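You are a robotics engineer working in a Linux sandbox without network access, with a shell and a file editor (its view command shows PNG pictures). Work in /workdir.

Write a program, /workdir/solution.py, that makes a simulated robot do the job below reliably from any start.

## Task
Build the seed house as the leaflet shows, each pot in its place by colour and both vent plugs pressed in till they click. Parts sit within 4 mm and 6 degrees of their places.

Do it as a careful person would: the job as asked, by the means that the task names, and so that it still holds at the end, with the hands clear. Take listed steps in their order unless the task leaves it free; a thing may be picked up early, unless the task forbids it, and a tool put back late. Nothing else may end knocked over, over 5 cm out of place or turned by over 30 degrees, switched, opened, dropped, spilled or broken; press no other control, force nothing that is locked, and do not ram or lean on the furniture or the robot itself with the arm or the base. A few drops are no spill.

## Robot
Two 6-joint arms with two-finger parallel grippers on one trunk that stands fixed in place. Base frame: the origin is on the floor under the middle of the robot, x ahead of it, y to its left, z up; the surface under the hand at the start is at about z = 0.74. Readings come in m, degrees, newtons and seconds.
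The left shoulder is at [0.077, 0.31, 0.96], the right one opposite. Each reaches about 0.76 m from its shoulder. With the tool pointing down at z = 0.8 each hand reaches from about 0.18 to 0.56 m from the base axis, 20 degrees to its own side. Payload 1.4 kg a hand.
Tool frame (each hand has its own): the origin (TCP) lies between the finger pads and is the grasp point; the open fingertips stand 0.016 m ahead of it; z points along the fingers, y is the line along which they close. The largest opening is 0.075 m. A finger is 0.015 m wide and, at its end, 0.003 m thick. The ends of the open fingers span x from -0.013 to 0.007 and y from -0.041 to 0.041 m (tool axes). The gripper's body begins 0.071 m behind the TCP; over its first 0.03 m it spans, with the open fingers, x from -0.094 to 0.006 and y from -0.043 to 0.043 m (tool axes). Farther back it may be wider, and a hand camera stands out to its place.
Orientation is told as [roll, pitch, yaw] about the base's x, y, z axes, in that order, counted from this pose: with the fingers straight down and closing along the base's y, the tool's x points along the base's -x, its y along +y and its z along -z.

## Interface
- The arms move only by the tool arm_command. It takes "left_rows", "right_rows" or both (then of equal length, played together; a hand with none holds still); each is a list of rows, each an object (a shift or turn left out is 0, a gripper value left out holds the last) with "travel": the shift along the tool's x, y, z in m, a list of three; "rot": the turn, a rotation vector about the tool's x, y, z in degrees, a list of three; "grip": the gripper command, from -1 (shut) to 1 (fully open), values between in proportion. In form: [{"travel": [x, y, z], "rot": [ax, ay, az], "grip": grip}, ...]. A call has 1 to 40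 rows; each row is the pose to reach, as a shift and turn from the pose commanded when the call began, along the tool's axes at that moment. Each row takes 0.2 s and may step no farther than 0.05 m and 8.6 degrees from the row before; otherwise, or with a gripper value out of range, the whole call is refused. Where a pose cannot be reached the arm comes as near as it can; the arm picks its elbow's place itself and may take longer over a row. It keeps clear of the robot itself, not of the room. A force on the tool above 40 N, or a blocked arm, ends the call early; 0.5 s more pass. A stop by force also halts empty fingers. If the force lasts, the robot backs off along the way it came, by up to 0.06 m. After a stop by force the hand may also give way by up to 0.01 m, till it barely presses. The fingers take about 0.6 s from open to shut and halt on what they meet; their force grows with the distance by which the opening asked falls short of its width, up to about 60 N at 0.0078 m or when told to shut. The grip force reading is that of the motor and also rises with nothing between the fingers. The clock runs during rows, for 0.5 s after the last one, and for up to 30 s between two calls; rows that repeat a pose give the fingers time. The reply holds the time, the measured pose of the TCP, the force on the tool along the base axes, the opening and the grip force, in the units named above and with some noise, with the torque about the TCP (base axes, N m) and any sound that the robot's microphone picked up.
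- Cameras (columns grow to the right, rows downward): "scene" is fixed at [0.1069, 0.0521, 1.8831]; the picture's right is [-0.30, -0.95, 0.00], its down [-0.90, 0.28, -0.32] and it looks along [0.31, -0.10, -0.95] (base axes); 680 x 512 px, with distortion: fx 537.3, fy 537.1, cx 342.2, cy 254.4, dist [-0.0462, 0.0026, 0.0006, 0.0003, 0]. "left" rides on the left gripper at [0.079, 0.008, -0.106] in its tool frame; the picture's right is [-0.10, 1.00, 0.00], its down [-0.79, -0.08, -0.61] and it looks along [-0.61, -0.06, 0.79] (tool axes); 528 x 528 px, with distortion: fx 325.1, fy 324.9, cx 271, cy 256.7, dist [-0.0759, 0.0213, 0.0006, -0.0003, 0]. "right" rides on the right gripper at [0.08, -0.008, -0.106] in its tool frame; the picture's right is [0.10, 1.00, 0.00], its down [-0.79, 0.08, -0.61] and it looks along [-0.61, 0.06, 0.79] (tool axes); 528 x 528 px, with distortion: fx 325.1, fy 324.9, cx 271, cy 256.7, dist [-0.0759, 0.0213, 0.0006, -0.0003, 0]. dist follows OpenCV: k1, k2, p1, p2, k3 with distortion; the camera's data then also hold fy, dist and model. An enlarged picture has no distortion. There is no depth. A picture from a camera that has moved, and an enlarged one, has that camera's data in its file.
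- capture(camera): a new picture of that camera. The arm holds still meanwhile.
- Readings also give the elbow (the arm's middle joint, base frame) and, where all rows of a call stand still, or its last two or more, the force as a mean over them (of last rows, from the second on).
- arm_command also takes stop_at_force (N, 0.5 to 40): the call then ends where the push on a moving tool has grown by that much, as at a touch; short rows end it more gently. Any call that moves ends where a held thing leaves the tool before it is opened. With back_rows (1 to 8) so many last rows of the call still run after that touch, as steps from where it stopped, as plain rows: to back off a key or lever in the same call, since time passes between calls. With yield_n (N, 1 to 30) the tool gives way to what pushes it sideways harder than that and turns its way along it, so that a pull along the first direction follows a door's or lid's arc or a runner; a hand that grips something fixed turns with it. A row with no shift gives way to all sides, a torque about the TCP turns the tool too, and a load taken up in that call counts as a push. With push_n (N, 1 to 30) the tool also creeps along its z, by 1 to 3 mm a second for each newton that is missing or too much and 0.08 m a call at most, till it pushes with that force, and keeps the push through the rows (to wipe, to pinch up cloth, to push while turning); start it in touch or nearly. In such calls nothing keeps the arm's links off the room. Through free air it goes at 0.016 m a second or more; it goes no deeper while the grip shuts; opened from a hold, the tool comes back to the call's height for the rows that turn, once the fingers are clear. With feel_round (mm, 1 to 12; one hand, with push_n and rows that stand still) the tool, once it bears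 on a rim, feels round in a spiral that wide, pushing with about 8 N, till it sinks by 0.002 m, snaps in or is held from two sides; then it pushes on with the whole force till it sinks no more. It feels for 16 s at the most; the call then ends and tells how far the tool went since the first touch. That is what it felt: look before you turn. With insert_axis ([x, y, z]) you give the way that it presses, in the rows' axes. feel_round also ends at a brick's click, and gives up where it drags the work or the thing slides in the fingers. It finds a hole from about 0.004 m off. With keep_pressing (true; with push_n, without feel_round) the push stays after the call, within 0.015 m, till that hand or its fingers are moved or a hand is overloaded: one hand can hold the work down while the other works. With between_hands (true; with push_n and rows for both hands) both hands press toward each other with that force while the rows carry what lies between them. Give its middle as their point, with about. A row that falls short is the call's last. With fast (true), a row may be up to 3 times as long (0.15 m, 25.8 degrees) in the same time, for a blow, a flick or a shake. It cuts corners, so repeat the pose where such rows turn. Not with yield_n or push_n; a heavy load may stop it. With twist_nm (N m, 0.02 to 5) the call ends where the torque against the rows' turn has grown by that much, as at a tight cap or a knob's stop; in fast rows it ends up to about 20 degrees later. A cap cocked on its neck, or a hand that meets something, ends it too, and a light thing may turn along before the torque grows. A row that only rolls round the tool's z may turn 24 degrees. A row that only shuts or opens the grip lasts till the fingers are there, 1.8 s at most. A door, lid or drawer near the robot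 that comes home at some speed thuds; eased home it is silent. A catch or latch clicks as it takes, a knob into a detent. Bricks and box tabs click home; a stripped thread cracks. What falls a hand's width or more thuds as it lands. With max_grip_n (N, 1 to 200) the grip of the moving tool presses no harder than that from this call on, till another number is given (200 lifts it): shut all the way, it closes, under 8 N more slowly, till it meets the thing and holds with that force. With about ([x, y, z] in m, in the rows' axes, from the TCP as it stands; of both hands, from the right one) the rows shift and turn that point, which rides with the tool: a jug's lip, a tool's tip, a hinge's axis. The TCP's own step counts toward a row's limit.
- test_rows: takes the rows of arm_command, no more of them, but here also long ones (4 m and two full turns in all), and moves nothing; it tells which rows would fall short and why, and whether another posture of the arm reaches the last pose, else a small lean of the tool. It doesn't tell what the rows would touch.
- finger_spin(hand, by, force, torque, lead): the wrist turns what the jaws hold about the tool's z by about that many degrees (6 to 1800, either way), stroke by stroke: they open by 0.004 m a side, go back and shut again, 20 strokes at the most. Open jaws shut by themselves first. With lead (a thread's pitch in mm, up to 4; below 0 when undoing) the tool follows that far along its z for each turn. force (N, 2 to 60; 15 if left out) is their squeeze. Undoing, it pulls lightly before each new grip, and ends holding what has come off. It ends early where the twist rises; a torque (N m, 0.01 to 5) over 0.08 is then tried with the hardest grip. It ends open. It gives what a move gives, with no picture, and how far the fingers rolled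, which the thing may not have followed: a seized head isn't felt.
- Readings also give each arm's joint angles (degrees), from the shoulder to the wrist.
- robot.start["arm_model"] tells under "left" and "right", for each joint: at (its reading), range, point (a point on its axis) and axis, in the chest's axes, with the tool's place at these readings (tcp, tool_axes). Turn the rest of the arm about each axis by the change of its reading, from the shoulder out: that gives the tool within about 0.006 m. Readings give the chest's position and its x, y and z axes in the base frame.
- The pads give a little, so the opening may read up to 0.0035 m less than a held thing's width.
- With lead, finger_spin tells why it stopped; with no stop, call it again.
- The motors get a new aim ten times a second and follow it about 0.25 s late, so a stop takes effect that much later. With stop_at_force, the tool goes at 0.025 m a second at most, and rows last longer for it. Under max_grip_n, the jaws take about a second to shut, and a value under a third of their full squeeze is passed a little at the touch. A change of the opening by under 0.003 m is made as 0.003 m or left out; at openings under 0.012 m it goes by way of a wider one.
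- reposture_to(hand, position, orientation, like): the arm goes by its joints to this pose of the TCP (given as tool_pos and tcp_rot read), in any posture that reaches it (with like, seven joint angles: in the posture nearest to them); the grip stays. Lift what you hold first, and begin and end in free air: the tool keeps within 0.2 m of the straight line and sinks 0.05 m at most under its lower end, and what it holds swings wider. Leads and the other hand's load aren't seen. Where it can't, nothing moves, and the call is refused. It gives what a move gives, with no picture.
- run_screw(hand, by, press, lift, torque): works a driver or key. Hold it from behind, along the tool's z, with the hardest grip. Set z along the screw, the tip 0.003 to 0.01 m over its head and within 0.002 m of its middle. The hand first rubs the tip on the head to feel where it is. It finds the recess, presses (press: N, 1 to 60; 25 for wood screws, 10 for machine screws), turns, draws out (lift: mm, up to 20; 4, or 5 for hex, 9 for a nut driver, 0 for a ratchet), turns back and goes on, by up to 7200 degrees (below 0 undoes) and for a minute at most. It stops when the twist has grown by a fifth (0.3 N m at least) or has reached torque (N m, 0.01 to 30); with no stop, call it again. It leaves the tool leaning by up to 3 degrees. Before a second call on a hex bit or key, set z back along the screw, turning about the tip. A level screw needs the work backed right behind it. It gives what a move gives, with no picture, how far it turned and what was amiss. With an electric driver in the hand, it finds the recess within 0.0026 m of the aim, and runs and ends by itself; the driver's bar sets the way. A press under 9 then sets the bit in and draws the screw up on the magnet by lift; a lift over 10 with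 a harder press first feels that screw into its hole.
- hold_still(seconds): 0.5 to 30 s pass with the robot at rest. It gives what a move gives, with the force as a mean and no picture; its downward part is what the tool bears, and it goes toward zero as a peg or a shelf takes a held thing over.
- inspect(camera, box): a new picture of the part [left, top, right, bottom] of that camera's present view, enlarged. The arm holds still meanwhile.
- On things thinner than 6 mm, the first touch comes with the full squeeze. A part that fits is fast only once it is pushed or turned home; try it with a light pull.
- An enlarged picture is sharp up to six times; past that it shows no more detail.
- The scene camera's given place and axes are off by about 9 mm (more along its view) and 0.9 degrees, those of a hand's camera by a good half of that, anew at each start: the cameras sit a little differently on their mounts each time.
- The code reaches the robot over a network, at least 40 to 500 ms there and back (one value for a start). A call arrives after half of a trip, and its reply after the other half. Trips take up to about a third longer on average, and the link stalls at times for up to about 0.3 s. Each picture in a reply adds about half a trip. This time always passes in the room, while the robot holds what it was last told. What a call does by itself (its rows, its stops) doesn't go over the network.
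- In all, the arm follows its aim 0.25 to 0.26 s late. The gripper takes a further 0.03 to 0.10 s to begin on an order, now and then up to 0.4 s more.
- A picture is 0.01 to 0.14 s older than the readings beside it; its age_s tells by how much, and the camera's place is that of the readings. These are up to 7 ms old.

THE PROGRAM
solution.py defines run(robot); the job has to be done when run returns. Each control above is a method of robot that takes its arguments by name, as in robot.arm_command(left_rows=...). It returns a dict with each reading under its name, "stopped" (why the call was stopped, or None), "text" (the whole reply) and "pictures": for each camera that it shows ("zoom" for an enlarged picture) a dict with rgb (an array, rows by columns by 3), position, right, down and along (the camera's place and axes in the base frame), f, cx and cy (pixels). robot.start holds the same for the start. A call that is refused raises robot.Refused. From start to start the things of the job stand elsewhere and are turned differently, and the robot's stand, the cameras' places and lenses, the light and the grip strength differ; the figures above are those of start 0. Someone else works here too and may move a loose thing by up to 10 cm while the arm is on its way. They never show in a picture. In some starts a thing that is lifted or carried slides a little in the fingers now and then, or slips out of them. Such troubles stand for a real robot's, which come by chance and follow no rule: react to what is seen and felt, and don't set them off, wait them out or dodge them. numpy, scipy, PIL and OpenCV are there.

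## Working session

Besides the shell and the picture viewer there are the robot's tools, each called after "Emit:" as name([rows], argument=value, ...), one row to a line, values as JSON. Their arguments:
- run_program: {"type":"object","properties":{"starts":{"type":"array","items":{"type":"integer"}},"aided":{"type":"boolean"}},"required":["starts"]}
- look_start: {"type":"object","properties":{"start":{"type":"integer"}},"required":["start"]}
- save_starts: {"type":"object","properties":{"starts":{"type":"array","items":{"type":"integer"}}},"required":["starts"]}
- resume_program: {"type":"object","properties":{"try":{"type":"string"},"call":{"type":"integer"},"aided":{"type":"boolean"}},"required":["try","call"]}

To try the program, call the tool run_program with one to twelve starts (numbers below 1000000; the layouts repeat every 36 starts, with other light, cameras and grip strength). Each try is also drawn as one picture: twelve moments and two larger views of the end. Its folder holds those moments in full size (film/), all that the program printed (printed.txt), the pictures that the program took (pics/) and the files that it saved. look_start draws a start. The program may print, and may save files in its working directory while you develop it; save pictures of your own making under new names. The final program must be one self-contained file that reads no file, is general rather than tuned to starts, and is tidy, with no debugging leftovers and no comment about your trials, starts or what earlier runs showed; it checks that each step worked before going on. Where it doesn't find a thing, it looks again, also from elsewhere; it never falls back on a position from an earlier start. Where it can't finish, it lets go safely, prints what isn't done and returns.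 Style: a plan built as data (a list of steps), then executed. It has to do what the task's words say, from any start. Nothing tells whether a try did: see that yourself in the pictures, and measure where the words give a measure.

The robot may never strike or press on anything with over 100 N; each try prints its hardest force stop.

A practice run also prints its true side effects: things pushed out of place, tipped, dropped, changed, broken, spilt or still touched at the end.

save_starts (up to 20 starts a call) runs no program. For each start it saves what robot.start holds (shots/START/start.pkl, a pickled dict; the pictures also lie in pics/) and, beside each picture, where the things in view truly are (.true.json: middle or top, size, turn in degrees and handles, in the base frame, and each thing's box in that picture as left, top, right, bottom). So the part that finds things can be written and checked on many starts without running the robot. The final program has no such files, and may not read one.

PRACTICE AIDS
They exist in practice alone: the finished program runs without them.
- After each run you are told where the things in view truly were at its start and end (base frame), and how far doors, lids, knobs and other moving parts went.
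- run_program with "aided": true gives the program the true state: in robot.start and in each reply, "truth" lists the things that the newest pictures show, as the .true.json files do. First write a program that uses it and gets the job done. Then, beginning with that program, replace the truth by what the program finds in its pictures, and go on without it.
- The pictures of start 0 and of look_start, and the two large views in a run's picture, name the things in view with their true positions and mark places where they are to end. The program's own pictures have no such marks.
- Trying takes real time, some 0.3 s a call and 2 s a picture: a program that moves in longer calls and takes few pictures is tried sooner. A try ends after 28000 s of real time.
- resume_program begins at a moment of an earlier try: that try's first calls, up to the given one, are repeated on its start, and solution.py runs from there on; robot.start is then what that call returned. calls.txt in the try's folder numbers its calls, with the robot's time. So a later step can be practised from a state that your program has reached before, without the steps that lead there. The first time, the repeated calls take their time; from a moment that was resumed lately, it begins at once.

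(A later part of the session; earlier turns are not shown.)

```bash
cd /workdir; mkdir -p dev; cat > dev/montage.py <<'E'
import pickle,numpy as np,cv2
for g in range(4):
    ims=[]
    for s in range(g*9,g*9+9):
        d=pickle.load(open(f'shots/{s}/start.pkl','rb'))
        im=d['pictures']['scene']['rgb'].copy()
        cv2.putText(im,str(s),(10,40),0,1.3,(255,255,0),3)
        ims.append(im)
    m=np.vstack([np.hstack(ims[i*3:i*3+3]) for i in range(3)])
    cv2.imwrite(f'pics/m{g}.png',m[...,::-1])
E
python3 dev/montage.py
python3 - <<'E'
import json,pickle,numpy as np
for s in range(36):
    d=pickle.load(open(f'/workdir/shots/{s}/start.pkl','rb'))
    T={}
    for c in ['scene','left','right']:
        for t in json.load(open(f'/workdir/shots/{s}/pics/000_{c}.true.json'))['things']:
            T[(t['name'],tuple(t['centre']))]=t
    p=d['pictures']['scene']
    print(s,'cam',p['position'],p['f'],p['rgb'].shape,'L',d['left_tool_pos'],'R',d['right_tool_pos'],'chest',d['chest position'])
    for n in ['seed house base','seed house roof','long pane','short pane','corner post','seedling pot']:
        print('   ',n,[(t['centre'][:2],t['yaw']) if n!='seedling pot' else t['centre'][:2] for t in T.values() if t['name']==n])
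    print('    other',[t for t in T.values() if t['name'] not in ['seed house base','seed house roof','long pane','short pane','corner post','seedling pot']])
E
```

```text
0 cam [0.1069 0.0521 1.8831] 537.3 (512, 680, 3) L [0.2759, 0.4466, 0.9632] R [0.2518, -0.478, 0.9894] chest [0.0001, 0.0, 0.9601]
    seed house base [([0.5, -0.016], 17.0)]
    seed house roof [([0.544, 0.467], -71.0)]
    long pane [([0.436, -0.294], -5.0), ([0.439, -0.258], -5.0)]
    short pane [([0.442, -0.223], -5.0), ([0.445, -0.187], -5.0)]
    corner post [([0.447, -0.399], -92.0), ([0.499, -0.402], -92.0), ([0.395, -0.397], -92.0), ([0.343, -0.395], -92.0)]
    seedling pot [[0.279, 0.008], [0.476, 0.172], [0.371, 0.35], [0.503, 0.279], [0.402, 0.271], [0.312, 0.174]]
    other []
1 cam [0.1227 0.312  1.8594] 414.3 (512, 680, 3) L [0.345, 0.1849, 0.9646] R [0.2608, -0.4633, 0.9828] chest [-0.0, -0.0001, 0.9601]
    seed house base [([0.464, 0.05], -90.0)]
    seed house roof [([0.446, 0.5], -16.0)]
    long pane [([0.459, -0.223], -1.0), ([0.46, -0.187], -1.0)]
    short pane [([0.46, -0.151], -1.0), ([0.461, -0.115], -1.0)]
    corner post [([0.526, -0.322], -82.0), ([0.577, -0.315], -82.0), ([0.475, -0.33], -82.0), ([0.423, -0.337], -82.0)]
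    seedling pot [[0.31, 0.173], [0.476, 0.231], [0.267, 0.327], [0.473, 0.328], [0.375, 0.32], [0.389, 0.227]]
    other []
2 cam [0.1103 0.3305 1.8951] 410.2 (512, 680, 3) L [0.2498, 0.106, 1.0247] R [0.2657, -0.4591, 0.9625] chest [0.0, -0.0001, 0.96]
    seed house base [([0.495, 0.036], 87.0)]
    seed house roof [([0.397, 0.549], 167.0)]
    long pane [([0.392, -0.246], -4.0), ([0.394, -0.21], -4.0)]
    short pane [([0.396, -0.174], -4.0), ([0.398, -0.138], -4.0)]
    corner post [([0.465, -0.349], -65.0), ([0.512, -0.327], -65.0), ([0.418, -0.371], -65.0), ([0.371, -0.393], -65.0)]
    seedling pot [[0.226, 0.125], [0.353, 0.135], [0.379, 0.375], [0.466, 0.292], [0.222, 0.261], [0.33, 0.237]]
    other []
3 cam [0.1351 0.3573 2.2065] 655.4 (512, 680, 3) L [0.3017, 0.1409, 1.0128] R [0.3226, -0.0855, 0.9658] chest [0.0001, -0.0, 0.96]
    seed house base [([0.526, 0.065], 3.0)]
    seed house roof [([0.509, 0.573], -127.0)]
    long pane [([0.589, -0.188], 6.0), ([0.586, -0.152], 6.0)]
    short pane [([0.582, -0.117], 6.0), ([0.579, -0.081], 6.0)]
    corner post [([0.456, -0.279], -100.0), ([0.508, -0.288], -100.0), ([0.405, -0.271], -100.0), ([0.354, -0.262], -100.0)]
    seedling pot [[0.315, 0.267], [0.489, 0.263], [0.338, 0.356], [0.549, 0.378], [0.471, 0.339], [0.328, 0.179]]
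    other []
4 cam [0.2008 0.3724 1.8076] 382.4 (512, 680, 3) L [0.2571, 0.0986, 1.011] R [0.3507, -0.1793, 0.9637] chest [-0.0, -0.0, 0.9598]
    seed house base [([0.398, 0.046], -83.0)]
    seed house roof [([0.41, 0.468], -1.0)]
    long pane [([0.342, -0.25], -2.0), ([0.343, -0.214], -2.0)]
    short pane [([0.344, -0.178], -2.0), ([0.346, -0.142], -2.0)]
    corner post [([0.399, -0.359], -110.0), ([0.448, -0.376], -110.0), ([0.35, -0.341], -110.0), ([0.301, -0.323], -110.0)]
    seedling pot [[0.212, 0.17], [0.421, 0.23], [0.238, 0.259], [0.415, 0.32], [0.312, 0.326], [0.325, 0.231]]
    other []
5 cam [0.0981 0.7904 1.4985] 528.4 (512, 680, 3) L [0.321, 0.1012, 0.9633] R [0.3462, -0.1895, 0.9637] chest [-0.0, 0.0, 0.9601]
    seed house base [([0.464, 0.0], -90.0)]
    seed house roof [([0.487, 0.447], 14.0)]
    long pane [([0.386, -0.297], -5.0), ([0.389, -0.261], -5.0)]
    short pane [([0.392, -0.225], -5.0), ([0.394, -0.189], -5.0)]
    corner post [([0.507, -0.41], -86.0), ([0.558, -0.406], -86.0), ([0.455, -0.413], -86.0), ([0.403, -0.417], -86.0)]
    seedling pot [[0.284, 0.194], [0.484, 0.191], [0.285, 0.299], [0.507, 0.287], [0.377, 0.259], [0.288, 0.1]]
    other []
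6 cam [-0.0323  0.2139  2.2155] 655.4 (512, 680, 3) L [0.2709, 0.4514, 1.0052] R [0.2543, -0.4712, 0.9626] chest [-0.0, -0.0, 0.9602]
    seed house base [([0.446, -0.002], -91.0)]
    seed house roof [([0.395, 0.48], -68.0)]
    long pane [([0.481, -0.289], 13.0), ([0.473, -0.253], 13.0)]
    short pane [([0.465, -0.218], 13.0), ([0.458, -0.183], 13.0)]
    corner post [([0.418, -0.385], -74.0), ([0.468, -0.371], -74.0), ([0.368, -0.4], -74.0), ([0.318, -0.414], -74.0)]
    seedling pot [[0.275, 0.147], [0.471, 0.175], [0.312, 0.266], [0.493, 0.284], [0.398, 0.288], [0.35, 0.194]]
    other []
7 cam [ 0.0175 -0.7874  1.3318] 593.4 (512, 680, 3) L [0.2567, 0.086, 1.015] R [0.3235, -0.2285, 0.988] chest [-0.0002, -0.0002, 0.9601]
    seed house base [([0.431, -0.055], -94.0)]
    seed house roof [([0.374, 0.447], 70.0)]
    long pane [([0.45, -0.342], 3.0), ([0.448, -0.306], 3.0)]
    short pane [([0.446, -0.27], 3.0), ([0.444, -0.234], 3.0)]
    corner post [([0.394, -0.433], -73.0), ([0.444, -0.418], -73.0), ([0.344, -0.449], -73.0), ([0.295, -0.464], -73.0)]
    seedling pot [[0.281, -0.023], [0.426, 0.122], [0.221, 0.137], [0.4, 0.238], [0.322, 0.219], [0.305, 0.146]]
    other []
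8 cam [-0.0342 -0.4024  1.6836] 547.2 (512, 680, 3) L [0.332, 0.2099, 0.9643] R [0.2722, -0.4474, 1.0148] chest [-0.0, -0.0, 0.96]
    seed house base [([0.428, 0.064], -1.0)]
    seed house roof [([0.416, 0.531], -86.0)]
    long pane [([0.465, -0.185], -4.0), ([0.467, -0.149], -4.0)]
    short pane [([0.47, -0.113], -4.0), ([0.473, -0.077], -4.0)]
    corner post [([0.561, -0.32], -115.0), ([0.608, -0.341], -115.0), ([0.513, -0.298], -115.0), ([0.466, -0.276], -115.0)]
    seedling pot [[0.316, 0.233], [0.479, 0.242], [0.275, 0.324], [0.495, 0.353], [0.397, 0.321], [0.401, 0.22]]
    other []
9 cam [0.1365 0.4053 1.8925] 431.9 (512, 680, 3) L [0.3024, 0.145, 0.9642] R [0.2838, -0.4298, 0.9622] chest [0.0, 0.0, 0.9601]
    seed house base [([0.412, 0.085], -89.0)]
    seed house roof [([0.468, 0.564], -138.0)]
    long pane [([0.524, -0.188], 1.0), ([0.523, -0.152], 1.0)]
    short pane [([0.523, -0.116], 1.0), ([0.522, -0.08], 1.0)]
    corner post [([0.467, -0.29], -67.0), ([0.515, -0.27], -67.0), ([0.419, -0.31], -67.0), ([0.371, -0.33], -67.0)]
    seedling pot [[0.27, 0.253], [0.418, 0.27], [0.263, 0.338], [0.411, 0.363], [0.349, 0.33], [0.252, 0.161]]
    other []
10 cam [ 0.0834 -0.2182  2.2046] 655.4 (512, 680, 3) L [0.3173, 0.1019, 0.9654] R [0.3171, -0.2346, 1.0037] chest [0.0, -0.0001, 0.9601]
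    seed house base [([0.489, -0.073], 10.0)]
    seed house roof [([0.411, 0.412], 152.0)]
    long pane [([0.517, -0.342], 2.0), ([0.515, -0.306], 2.0)]
    short pane [([0.514, -0.27], 2.0), ([0.513, -0.234], 2.0)]
    corner post [([0.52, -0.446], -101.0), ([0.571, -0.456], -101.0), ([0.469, -0.436], -101.0), ([0.418, -0.426], -101.0)]
    seedling pot [[0.295, 0.025], [0.474, 0.121], [0.29, 0.114], [0.481, 0.227], [0.306, 0.183], [0.386, 0.109]]
    other []
11 cam [0.2872 0.0228 1.9174] 553.3 (512, 680, 3) L [0.2386, 0.4891, 0.9621] R [0.2816, -0.4334, 0.9614] chest [-0.0, -0.0, 0.96]
    seed house base [([0.502, 0.098], -88.0)]
    seed house roof [([0.531, 0.536], -8.0)]
    long pane [([0.453, -0.195], -3.0), ([0.455, -0.159], -3.0)]
    short pane [([0.457, -0.123], -3.0), ([0.458, -0.087], -3.0)]
    corner post [([0.442, -0.276], -97.0), ([0.494, -0.282], -97.0), ([0.391, -0.27], -97.0), ([0.339, -0.264], -97.0)]
    seedling pot [[0.331, 0.083], [0.539, 0.28], [0.306, 0.311], [0.521, 0.356], [0.39, 0.371], [0.407, 0.28]]
    other []
12 cam [-0.0659 -0.2289  2.1804] 655.4 (512, 680, 3) L [0.3209, 0.089, 0.9651] R [0.3108, -0.1209, 0.9647] chest [-0.0001, 0.0001, 0.9601]
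    seed house base [([0.358, 0.001], -90.0)]
    seed house roof [([0.261, 0.432], 86.0)]
    long pane [([0.355, -0.281], 0.0), ([0.355, -0.245], 0.0)]
    short pane [([0.355, -0.209], 0.0), ([0.355, -0.173], 0.0)]
    corner post [([0.42, -0.386], -56.0), ([0.463, -0.357], -56.0), ([0.377, -0.415], -56.0), ([0.334, -0.444], -56.0)]
    seedling pot [[0.207, 0.155], [0.371, 0.18], [0.185, 0.26], [0.371, 0.256], [0.257, 0.255], [0.292, 0.179]]
    other []
13 cam [0.1665 0.4145 1.915 ] 432.3 (512, 680, 3) L [0.3018, 0.2476, 0.9646] R [0.2881, -0.4203, 0.9944] chest [-0.0002, -0.0002, 0.9601]
    seed house base [([0.324, 0.095], 94.0)]
    seed house roof [([0.495, 0.606], 33.0)]
    long pane [([0.513, -0.133], -8.0), ([0.519, -0.097], -8.0)]
    short pane [([0.524, -0.062], -8.0), ([0.529, -0.026], -8.0)]
    corner post [([0.374, -0.239], -90.0), ([0.426, -0.239], -90.0), ([0.322, -0.238], -90.0), ([0.27, -0.238], -90.0)]
    seedling pot [[0.285, 0.295], [0.566, 0.238], [0.282, 0.443], [0.494, 0.353], [0.488, 0.264], [0.377, 0.322]]
    other []
14 cam [0.1871 0.3461 1.7639] 444.1 (512, 680, 3) L [0.2543, 0.1039, 1.0117] R [0.3339, -0.2095, 0.9637] chest [0.0, -0.0001, 0.9601]
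    seed house base [([0.432, -0.007], -85.0)]
    seed house roof [([0.58, 0.41], -175.0)]
    long pane [([0.433, -0.295], 3.0), ([0.431, -0.259], 3.0)]
    short pane [([0.429, -0.223], 3.0), ([0.427, -0.187], 3.0)]
    corner post [([0.47, -0.369], -83.0), ([0.522, -0.362], -83.0), ([0.418, -0.375], -83.0), ([0.367, -0.382], -83.0)]
    seedling pot [[0.237, 0.091], [0.421, 0.18], [0.264, 0.165], [0.386, 0.289], [0.24, 0.273], [0.336, 0.175]]
    other []
15 cam [ 0.4405 -0.7418  1.4121] 557.3 (512, 680, 3) L [0.2625, 0.4657, 0.9628] R [0.3502, -0.1856, 0.9645] chest [-0.0001, -0.0001, 0.9599]
    seed house base [([0.536, 0.06], -5.0)]
    seed house roof [([0.585, 0.515], -52.0)]
    long pane [([0.473, -0.232], 19.0), ([0.461, -0.198], 19.0)]
    short pane [([0.449, -0.164], 19.0), ([0.438, -0.13], 19.0)]
    corner post [([0.522, -0.361], -96.0), ([0.574, -0.367], -96.0), ([0.47, -0.355], -96.0), ([0.419, -0.349], -96.0)]
    seedling pot [[0.401, 0.215], [0.638, 0.223], [0.393, 0.309], [0.61, 0.305], [0.504, 0.302], [0.495, 0.23]]
    other []
16 cam [ 0.03   -0.0599  2.1687] 655.4 (512, 680, 3) L [0.2736, 0.4478, 0.9627] R [0.3316, -0.2147, 0.9649] chest [-0.0001, 0.0002, 0.9598]
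    seed house base [([0.5, -0.011], -15.0)]
    seed house roof [([0.437, 0.436], -3.0)]
    long pane [([0.445, -0.288], 4.0), ([0.442, -0.252], 4.0)]
    short pane [([0.439, -0.216], 4.0), ([0.437, -0.18], 4.0)]
    corner post [([0.51, -0.414], -102.0), ([0.561, -0.425], -102.0), ([0.459, -0.403], -102.0), ([0.409, -0.392], -102.0)]
    seedling pot [[0.294, 0.136], [0.496, 0.171], [0.323, 0.288], [0.466, 0.258], [0.393, 0.256], [0.412, 0.176]]
    other []
17 cam [0.0346 0.1362 1.854 ] 633.3 (512, 680, 3) L [0.2826, 0.4333, 1.0103] R [0.3428, -0.1955, 0.9652] chest [0.0002, -0.0002, 0.9598]
    seed house base [([0.309, -0.035], 179.0)]
    seed house roof [([0.346, 0.489], -10.0)]
    long pane [([0.472, -0.3], -2.0), ([0.473, -0.264], -2.0)]
    short pane [([0.474, -0.228], -2.0), ([0.476, -0.192], -2.0)]
    corner post [([0.429, -0.385], -100.0), ([0.48, -0.394], -100.0), ([0.377, -0.376], -100.0), ([0.326, -0.368], -100.0)]
    seedling pot [[0.245, 0.172], [0.507, 0.082], [0.232, 0.278], [0.504, 0.192], [0.45, 0.309], [0.315, 0.159]]
    other []
18 cam [ 0.1687 -0.029   1.9253] 518.8 (512, 680, 3) L [0.2312, 0.5014, 0.9623] R [0.2877, -0.4249, 0.9819] chest [0.0, 0.0, 0.9601]
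    seed house base [([0.494, 0.136], -89.0)]
    seed house roof [([0.581, 0.607], 56.0)]
    long pane [([0.452, -0.145], -3.0), ([0.453, -0.109], -3.0)]
    short pane [([0.455, -0.073], -3.0), ([0.457, -0.037], -3.0)]
    corner post [([0.55, -0.272], -114.0), ([0.597, -0.294], -114.0), ([0.502, -0.251], -114.0), ([0.455, -0.229], -114.0)]
    seedling pot [[0.302, 0.24], [0.445, 0.313], [0.381, 0.555], [0.524, 0.336], [0.377, 0.415], [0.362, 0.319]]
    other []
19 cam [-0.0905  0.3595  2.2373] 646.4 (512, 680, 3) L [0.3088, 0.2467, 1.0226] R [0.2918, -0.4112, 0.983] chest [-0.0, -0.0, 0.96]
    seed house base [([0.445, 0.155], 9.0)]
    seed house roof [([0.505, 0.637], 118.0)]
    long pane [([0.383, -0.119], 17.0), ([0.372, -0.084], 17.0)]
    short pane [([0.362, -0.05], 17.0), ([0.351, -0.016], 17.0)]
    corner post [([0.518, -0.254], -79.0), ([0.569, -0.245], -79.0), ([0.467, -0.264], -79.0), ([0.416, -0.274], -79.0)]
    seedling pot [[0.263, 0.257], [0.491, 0.311], [0.27, 0.449], [0.426, 0.385], [0.344, 0.42], [0.343, 0.336]]
    other []
20 cam [ 0.2355 -0.5191  1.7119] 640.9 (512, 680, 3) L [0.3576, 0.2552, 0.9647] R [0.2799, -0.4351, 0.992] chest [0.0002, 0.0001, 0.96]
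    seed house base [([0.457, 0.088], -2.0)]
    seed house roof [([0.588, 0.6], 147.0)]
    long pane [([0.44, -0.182], -6.0), ([0.445, -0.146], -6.0)]
    short pane [([0.449, -0.11], -6.0), ([0.453, -0.075], -6.0)]
    corner post [([0.567, -0.32], -115.0), ([0.614, -0.342], -115.0), ([0.52, -0.298], -115.0), ([0.473, -0.276], -115.0)]
    seedling pot [[0.36, 0.361], [0.466, 0.253], [0.299, 0.275], [0.469, 0.378], [0.376, 0.446], [0.388, 0.265]]
    other []
21 cam [-0.5962 -1.0536  1.794 ] 655.4 (512, 680, 3) L [0.3539, 0.1791, 0.9653] R [0.3117, -0.1213, 1.0074] chest [0.0001, 0.0001, 0.9602]
    seed house base [([0.282, 0.041], 11.0)]
    seed house roof [([0.464, 0.503], -45.0)]
    long pane [([0.389, -0.232], -2.0), ([0.39, -0.196], -2.0)]
    short pane [([0.391, -0.16], -2.0), ([0.392, -0.124], -2.0)]
    corner post [([0.454, -0.348], -73.0), ([0.503, -0.333], -73.0), ([0.404, -0.363], -73.0), ([0.354, -0.378], -73.0)]
    seedling pot [[0.49, 0.105], [0.226, 0.396], [0.366, 0.313], [0.258, 0.317], [0.402, 0.227]]
    other [{'name': 'vent plug', 'centre': [0.477, 0.177, 0.752], 'size': [0.036, 0.036, 0.025], 'yaw': -143.0, 'tilt': 0, 'foot_top_z': [0.74, 0.765], 'box': [479, 242, 508, 267]}]
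22 cam [0.17   0.138  1.9341] 476.7 (512, 680, 3) L [0.3456, 0.1974, 0.9653] R [0.28, -0.4383, 1.0205] chest [0.0, -0.0001, 0.9601]
    seed house base [([0.464, 0.088], -176.0)]
    seed house roof [([0.532, 0.571], 135.0)]
    long pane [([0.442, -0.2], -1.0), ([0.442, -0.164], -1.0)]
    short pane [([0.443, -0.128], -1.0), ([0.444, -0.092], -1.0)]
    corner post [([0.495, -0.301], -99.0), ([0.547, -0.309], -99.0), ([0.444, -0.293], -99.0), ([0.393, -0.285], -99.0)]
    seedling pot [[0.274, 0.198], [0.505, 0.236], [0.278, 0.355], [0.47, 0.36], [0.38, 0.38], [0.346, 0.288]]
    other []
23 cam [-0.4895  1.8588  2.0265] 655.4 (512, 680, 3) L [0.275, 0.4493, 0.9961] R [0.2507, -0.4801, 1.0061] chest [0.0001, 0.0, 0.96]
    seed house base [([0.503, -0.016], -90.0)]
    seed house roof [([0.496, 0.501], 44.0)]
    long pane [([0.534, -0.292], -3.0), ([0.536, -0.256], -3.0)]
    short pane [([0.538, -0.22], -3.0), ([0.539, -0.184], -3.0)]
    corner post [([0.494, -0.383], -82.0), ([0.546, -0.376], -82.0), ([0.443, -0.391], -82.0), ([0.391, -0.398], -82.0)]
    seedling pot [[0.354, 0.0], [0.559, 0.182], [0.337, 0.23], [0.518, 0.29], [0.441, 0.293], [0.412, 0.19]]
    other []
24 cam [0.0189 0.6368 2.1784] 533.9 (512, 680, 3) L [0.2762, 0.1924, 1.0163] R [0.2746, -0.0193, 0.9655] chest [0.0001, -0.0, 0.9599]
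    seed house base [([0.501, 0.153], 92.0)]
    seed house roof [([0.371, 0.638], -86.0)]
    long pane [([0.319, -0.148], -1.0), ([0.32, -0.112], -1.0)]
    short pane [([0.321, -0.076], -1.0), ([0.321, -0.04], -1.0)]
    corner post [([0.325, -0.247], -91.0), ([0.377, -0.247], -91.0), ([0.273, -0.246], -91.0), ([0.221, -0.245], -91.0)]
    seedling pot [[0.238, 0.216], [0.341, 0.233], [0.242, 0.443], [0.438, 0.35], [0.323, 0.404], [0.327, 0.321]]
    other []
25 cam [-0.0563  0.9091  1.5068] 492.3 (512, 680, 3) L [0.3232, 0.2313, 0.9647] R [0.3233, -0.0893, 0.965] chest [-0.0, -0.0001, 0.9599]
    seed house base [([0.37, 0.107], -179.0)]
    seed house roof [([0.373, 0.595], -147.0)]
    long pane [([0.478, -0.167], 3.0), ([0.476, -0.131], 3.0)]
    short pane [([0.474, -0.095], 3.0), ([0.472, -0.059], 3.0)]
    corner post [([0.439, -0.263], -74.0), ([0.489, -0.249], -74.0), ([0.389, -0.277], -74.0), ([0.339, -0.291], -74.0)]
    seedling pot [[0.276, 0.383], [0.388, 0.275], [0.195, 0.287], [0.436, 0.356], [0.358, 0.4], [0.28, 0.252]]
    other []
26 cam [0.0824 0.1771 1.8242] 583.8 (512, 680, 3) L [0.307, 0.1299, 0.9643] R [0.3543, -0.1808, 0.9637] chest [-0.0002, -0.0002, 0.96]
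    seed house base [([0.47, 0.042], -95.0)]
    seed house roof [([0.437, 0.471], 5.0)]
    long pane [([0.412, -0.244], -9.0), ([0.417, -0.208], -9.0)]
    short pane [([0.423, -0.172], -9.0), ([0.429, -0.137], -9.0)]
    corner post [([0.388, -0.354], -105.0), ([0.438, -0.367], -105.0), ([0.337, -0.341], -105.0), ([0.287, -0.328], -105.0)]
    seedling pot [[0.262, 0.052], [0.473, 0.228], [0.279, 0.297], [0.462, 0.316], [0.282, 0.181], [0.387, 0.263]]
    other []
27 cam [-0.013   0.1651  2.1871] 655.4 (512, 680, 3) L [0.2873, 0.4199, 0.9628] R [0.2291, -0.4983, 0.9634] chest [-0.0, 0.0001, 0.9601]
    seed house base [([0.548, -0.061], -92.0)]
    seed house roof [([0.493, 0.434], 178.0)]
    long pane [([0.435, -0.353], 1.0), ([0.435, -0.317], 1.0)]
    short pane [([0.434, -0.281], 1.0), ([0.433, -0.245], 1.0)]
    corner post [([0.519, -0.471], -113.0), ([0.566, -0.492], -113.0), ([0.471, -0.451], -113.0), ([0.423, -0.43], -113.0)]
    seedling pot [[0.359, -0.028], [0.474, 0.151], [0.277, 0.079], [0.551, 0.203], [0.357, 0.165], [0.386, 0.049]]
    other []
28 cam [0.1436 0.2833 1.8413] 488.4 (512, 680, 3) L [0.3092, 0.1243, 0.9643] R [0.2684, -0.4588, 0.9614] chest [0.0, 0.0001, 0.9598]
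    seed house base [([0.501, 0.047], -98.0)]
    seed house roof [([0.565, 0.477], -5.0)]
    long pane [([0.42, -0.243], -3.0), ([0.422, -0.208], -3.0)]
    short pane [([0.424, -0.172], -3.0), ([0.426, -0.136], -3.0)]
    corner post [([0.432, -0.353], -108.0), ([0.482, -0.369], -108.0), ([0.383, -0.336], -108.0), ([0.334, -0.32], -108.0)]
    seedling pot [[0.309, 0.217], [0.476, 0.237], [0.301, 0.314], [0.526, 0.319], [0.386, 0.417], [0.331, 0.123]]
    other []
29 cam [ 0.1728 -1.1056  1.3827] 655.4 (512, 680, 3) L [0.3219, 0.0831, 0.966] R [0.2997, -0.1506, 0.9643] chest [-0.0001, 0.0002, 0.96]
    seed house base [([0.388, 0.013], -1.0)]
    seed house roof [([0.381, 0.458], 81.0)]
    long pane [([0.397, -0.237], 6.0), ([0.394, -0.202], 6.0)]
    short pane [([0.39, -0.166], 6.0), ([0.387, -0.13], 6.0)]
    corner post [([0.362, -0.324], -90.0), ([0.414, -0.324], -90.0), ([0.31, -0.324], -90.0), ([0.258, -0.323], -94.0)]
    seedling pot [[0.219, 0.148], [0.481, 0.173], [0.228, 0.219], [0.465, 0.279], [0.409, 0.185], [0.305, 0.184]]
    other []
30 cam [0.1866 0.0768 1.894 ] 458.9 (512, 680, 3) L [0.3258, 0.0848, 0.9642] R [0.2446, -0.485, 0.9622] chest [-0.0003, 0.0, 0.9601]
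    seed house base [([0.421, -0.001], -93.0)]
    seed house roof [([0.37, 0.416], 8.0)]
    long pane [([0.408, -0.295], -7.0), ([0.413, -0.259], -7.0)]
    short pane [([0.417, -0.224], -7.0), ([0.422, -0.188], -7.0)]
    corner post [([0.404, -0.386], -90.0), ([0.456, -0.386], -90.0), ([0.352, -0.385], -90.0), ([0.3, -0.385], -90.0)]
    seedling pot [[0.243, 0.11], [0.426, 0.177], [0.416, 0.256], [0.337, 0.27], [0.322, 0.177]]
    other [{'name': 'vent plug', 'centre': [0.578, 0.087, 0.752], 'size': [0.036, 0.036, 0.025], 'yaw': -10.0, 'tilt': 0, 'foot_top_z': [0.74, 0.765]}]
31 cam [ 0.0566 -1.1748  1.4781] 655.4 (512, 680, 3) L [0.2709, 0.0478, 0.9653] R [0.3212, -0.2296, 1.0303] chest [0.0001, 0.0, 0.96]
    seed house base [([0.403, -0.061], -179.0)]
    seed house roof [([0.351, 0.407], -140.0)]
    long pane [([0.476, -0.342], -3.0), ([0.478, -0.306], -3.0)]
    short pane [([0.48, -0.27], -3.0), ([0.482, -0.234], -3.0)]
    corner post [([0.308, -0.444], -103.0), ([0.359, -0.456], -103.0), ([0.257, -0.432], -103.0), ([0.207, -0.42], -103.0)]
    seedling pot [[0.213, -0.083], [0.372, 0.117], [0.222, 0.203], [0.376, 0.214], [0.297, 0.183], [0.204, 0.101]]
    other []
32 cam [0.1286 0.2033 1.9284] 501.6 (512, 680, 3) L [0.2401, 0.4894, 0.9622] R [0.2779, -0.4368, 0.9628] chest [-0.0001, -0.0002, 0.9599]
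    seed house base [([0.46, 0.095], -89.0)]
    seed house roof [([0.416, 0.56], 142.0)]
    long pane [([0.532, -0.187], 17.0), ([0.522, -0.153], 17.0)]
    short pane [([0.511, -0.118], 17.0), ([0.501, -0.084], 17.0)]
    corner post [([0.541, -0.294], -104.0), ([0.592, -0.306], -104.0), ([0.49, -0.281], -104.0), ([0.44, -0.269], -104.0)]
    seedling pot [[0.245, 0.235], [0.49, 0.272], [0.299, 0.361], [0.47, 0.368], [0.392, 0.35], [0.362, 0.272]]
    other []
33 cam [-0.2826 -0.6257  2.3131] 655.4 (512, 680, 3) L [0.2791, 0.1871, 1.0141] R [0.3169, -0.1074, 0.9644] chest [-0.0001, -0.0001, 0.96]
    seed house base [([0.414, 0.1], -90.0)]
    seed house roof [([0.372, 0.582], 67.0)]
    long pane [([0.439, -0.186], 8.0), ([0.434, -0.15], 8.0)]
    short pane [([0.429, -0.114], 8.0), ([0.425, -0.079], 8.0)]
    corner post [([0.424, -0.284], -78.0), ([0.475, -0.273], -78.0), ([0.373, -0.296], -78.0), ([0.322, -0.307], -78.0)]
    seedling pot [[0.245, 0.213], [0.416, 0.285], [0.253, 0.382], [0.417, 0.378], [0.347, 0.391], [0.311, 0.289]]
    other []
34 cam [ 0.0669 -0.1517  2.1906] 655.4 (512, 680, 3) L [0.2696, 0.4552, 0.984] R [0.2534, -0.4714, 0.9622] chest [-0.0, 0.0, 0.96]
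    seed house base [([0.464, 0.0], -90.0)]
    seed house roof [([0.457, 0.456], -178.0)]
    long pane [([0.406, -0.274], 3.0), ([0.404, -0.238], 3.0)]
    short pane [([0.402, -0.202], 3.0), ([0.4, -0.166], 3.0)]
    corner post [([0.524, -0.379], -68.0), ([0.572, -0.359], -68.0), ([0.475, -0.398], -68.0), ([0.427, -0.417], -68.0)]
    seedling pot [[0.281, 0.011], [0.551, 0.208], [0.285, 0.182], [0.535, 0.311], [0.353, 0.293], [0.458, 0.2]]
    other []
35 cam [ 0.0777 -0.0366  1.8524] 491.3 (512, 680, 3) L [0.2736, 0.4447, 0.9635] R [0.251, -0.4802, 0.9962] chest [0.0001, -0.0001, 0.96]
    seed house base [([0.493, -0.004], 164.0)]
    seed house roof [([0.564, 0.434], -92.0)]
    long pane [([0.539, -0.286], 8.0), ([0.534, -0.25], 8.0)]
    short pane [([0.529, -0.215], 8.0), ([0.524, -0.179], 8.0)]
    corner post [([0.492, -0.406], -112.0), ([0.54, -0.425], -112.0), ([0.444, -0.386], -112.0), ([0.395, -0.367], -112.0)]
    seedling pot [[0.263, 0.133], [0.485, 0.181], [0.286, 0.343], [0.475, 0.259], [0.306, 0.257], [0.355, 0.176]]
    other []
```

View /workdir/pics/m0.png

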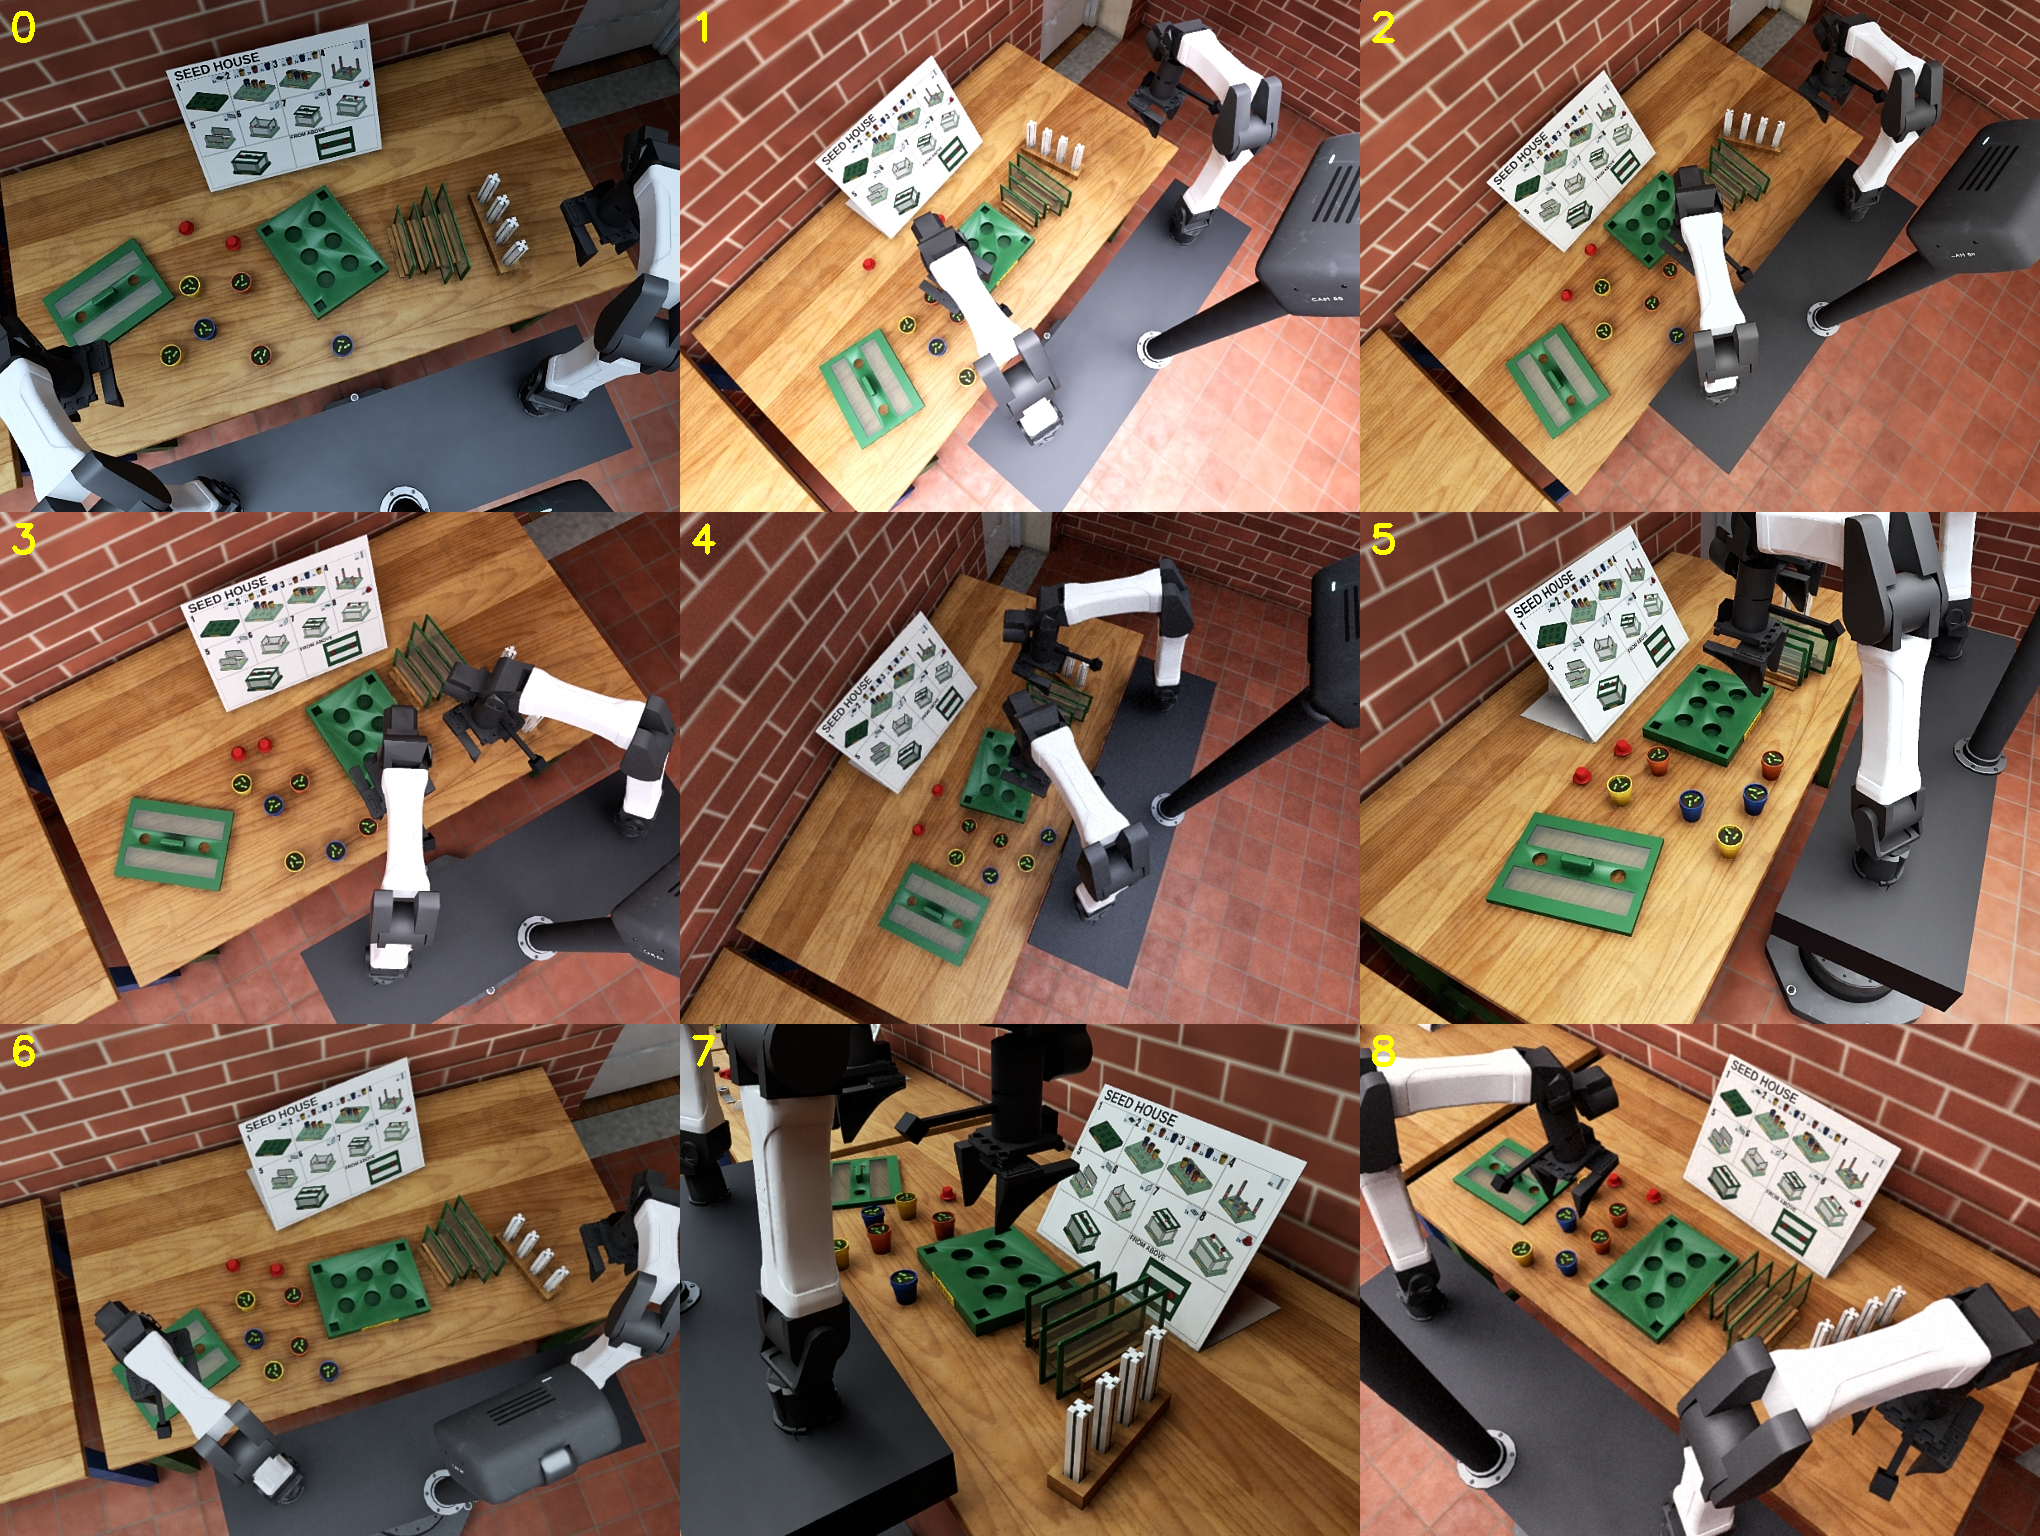

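View /workdir/pics/m2.png

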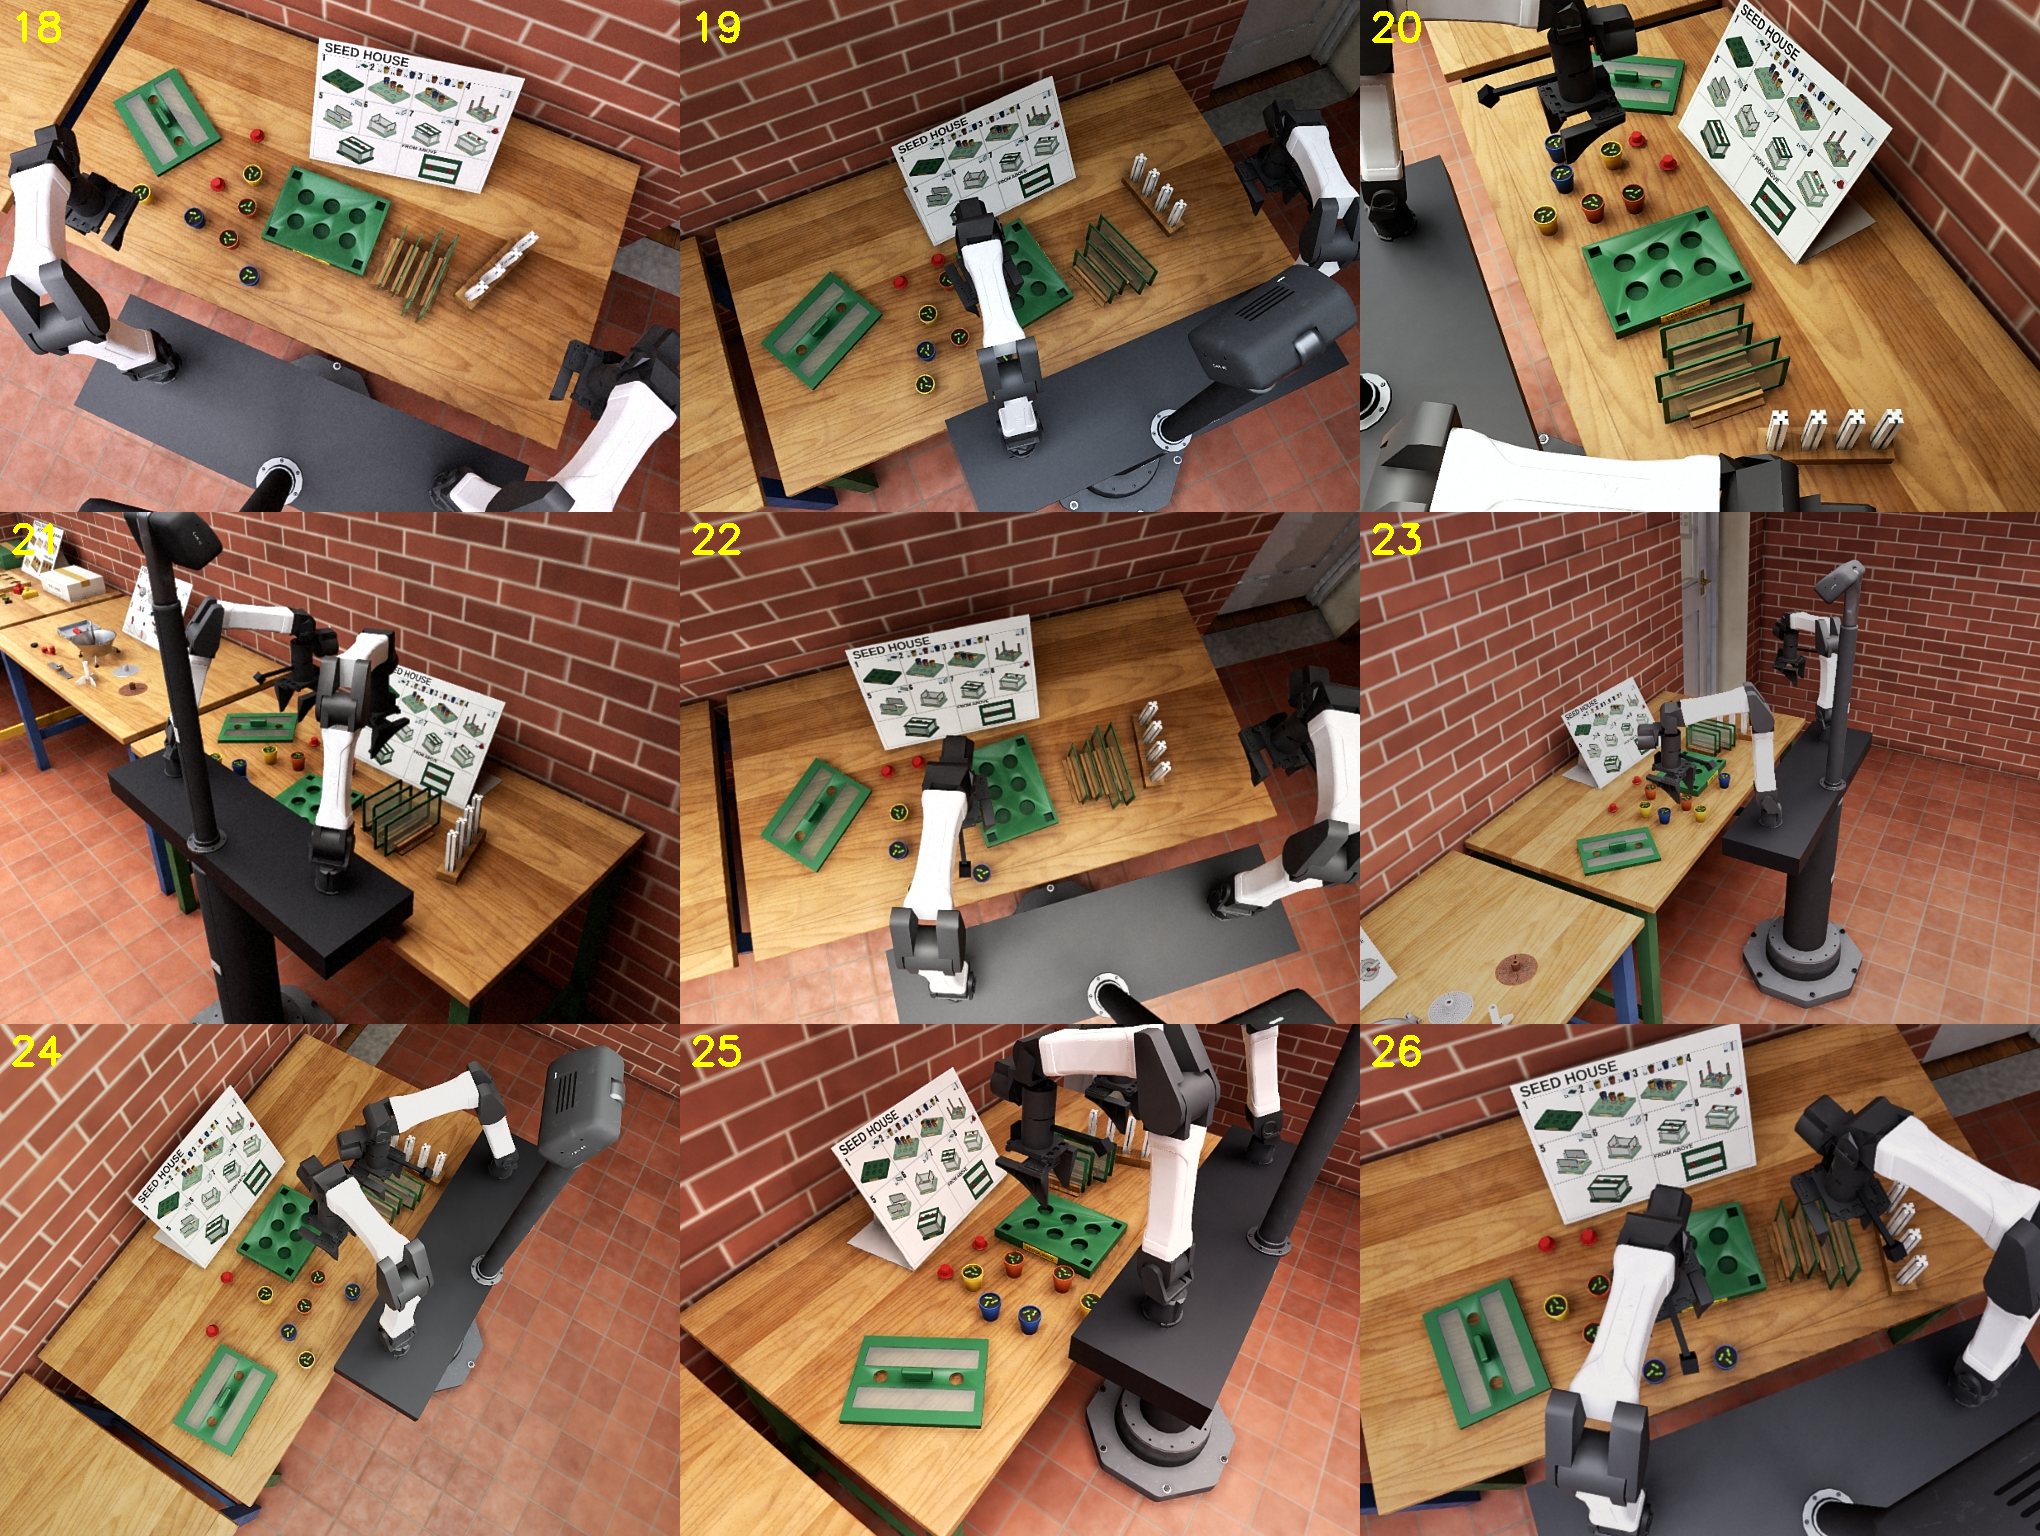

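```bash
cd /workdir; cat > solution.py <<'E'
import numpy as np, pickle
def run(robot):
    print([m for m in dir(robot) if not m.startswith('_')])
    r=robot.inspect(camera='scene', box=[160,20,390,195])
    print(r['text'])
    print({k:v for k,v in r['pictures']['zoom'].items() if k!='rgb'}, r['pictures']['zoom']['rgb'].shape)
    r=robot.inspect(camera='scene', box=[220,55,330,115])
    r=robot.inspect(camera='scene', box=[250,180,400,325])
    r=robot.inspect(camera='scene', box=[385,165,535,290])
    r=robot.inspect(camera='scene', box=[35,210,260,375])
    r=robot.inspect(camera='right', box=[270,170,400,390])
    r=robot.arm_command(right_rows=[{"travel":[0,0,0],"grip":-1}])
    print(r['text']); print(r['pictures'].keys())
    r=robot.capture(camera='right')
    print(r['text']); print(r['pictures'].keys())
    r=robot.test_rows(right_rows=[{"travel":[-0.3,0.2,0.1]},{"travel":[-0.5,0.4,0.1]}])
    print(r)
E
```

```text
(no output)
```

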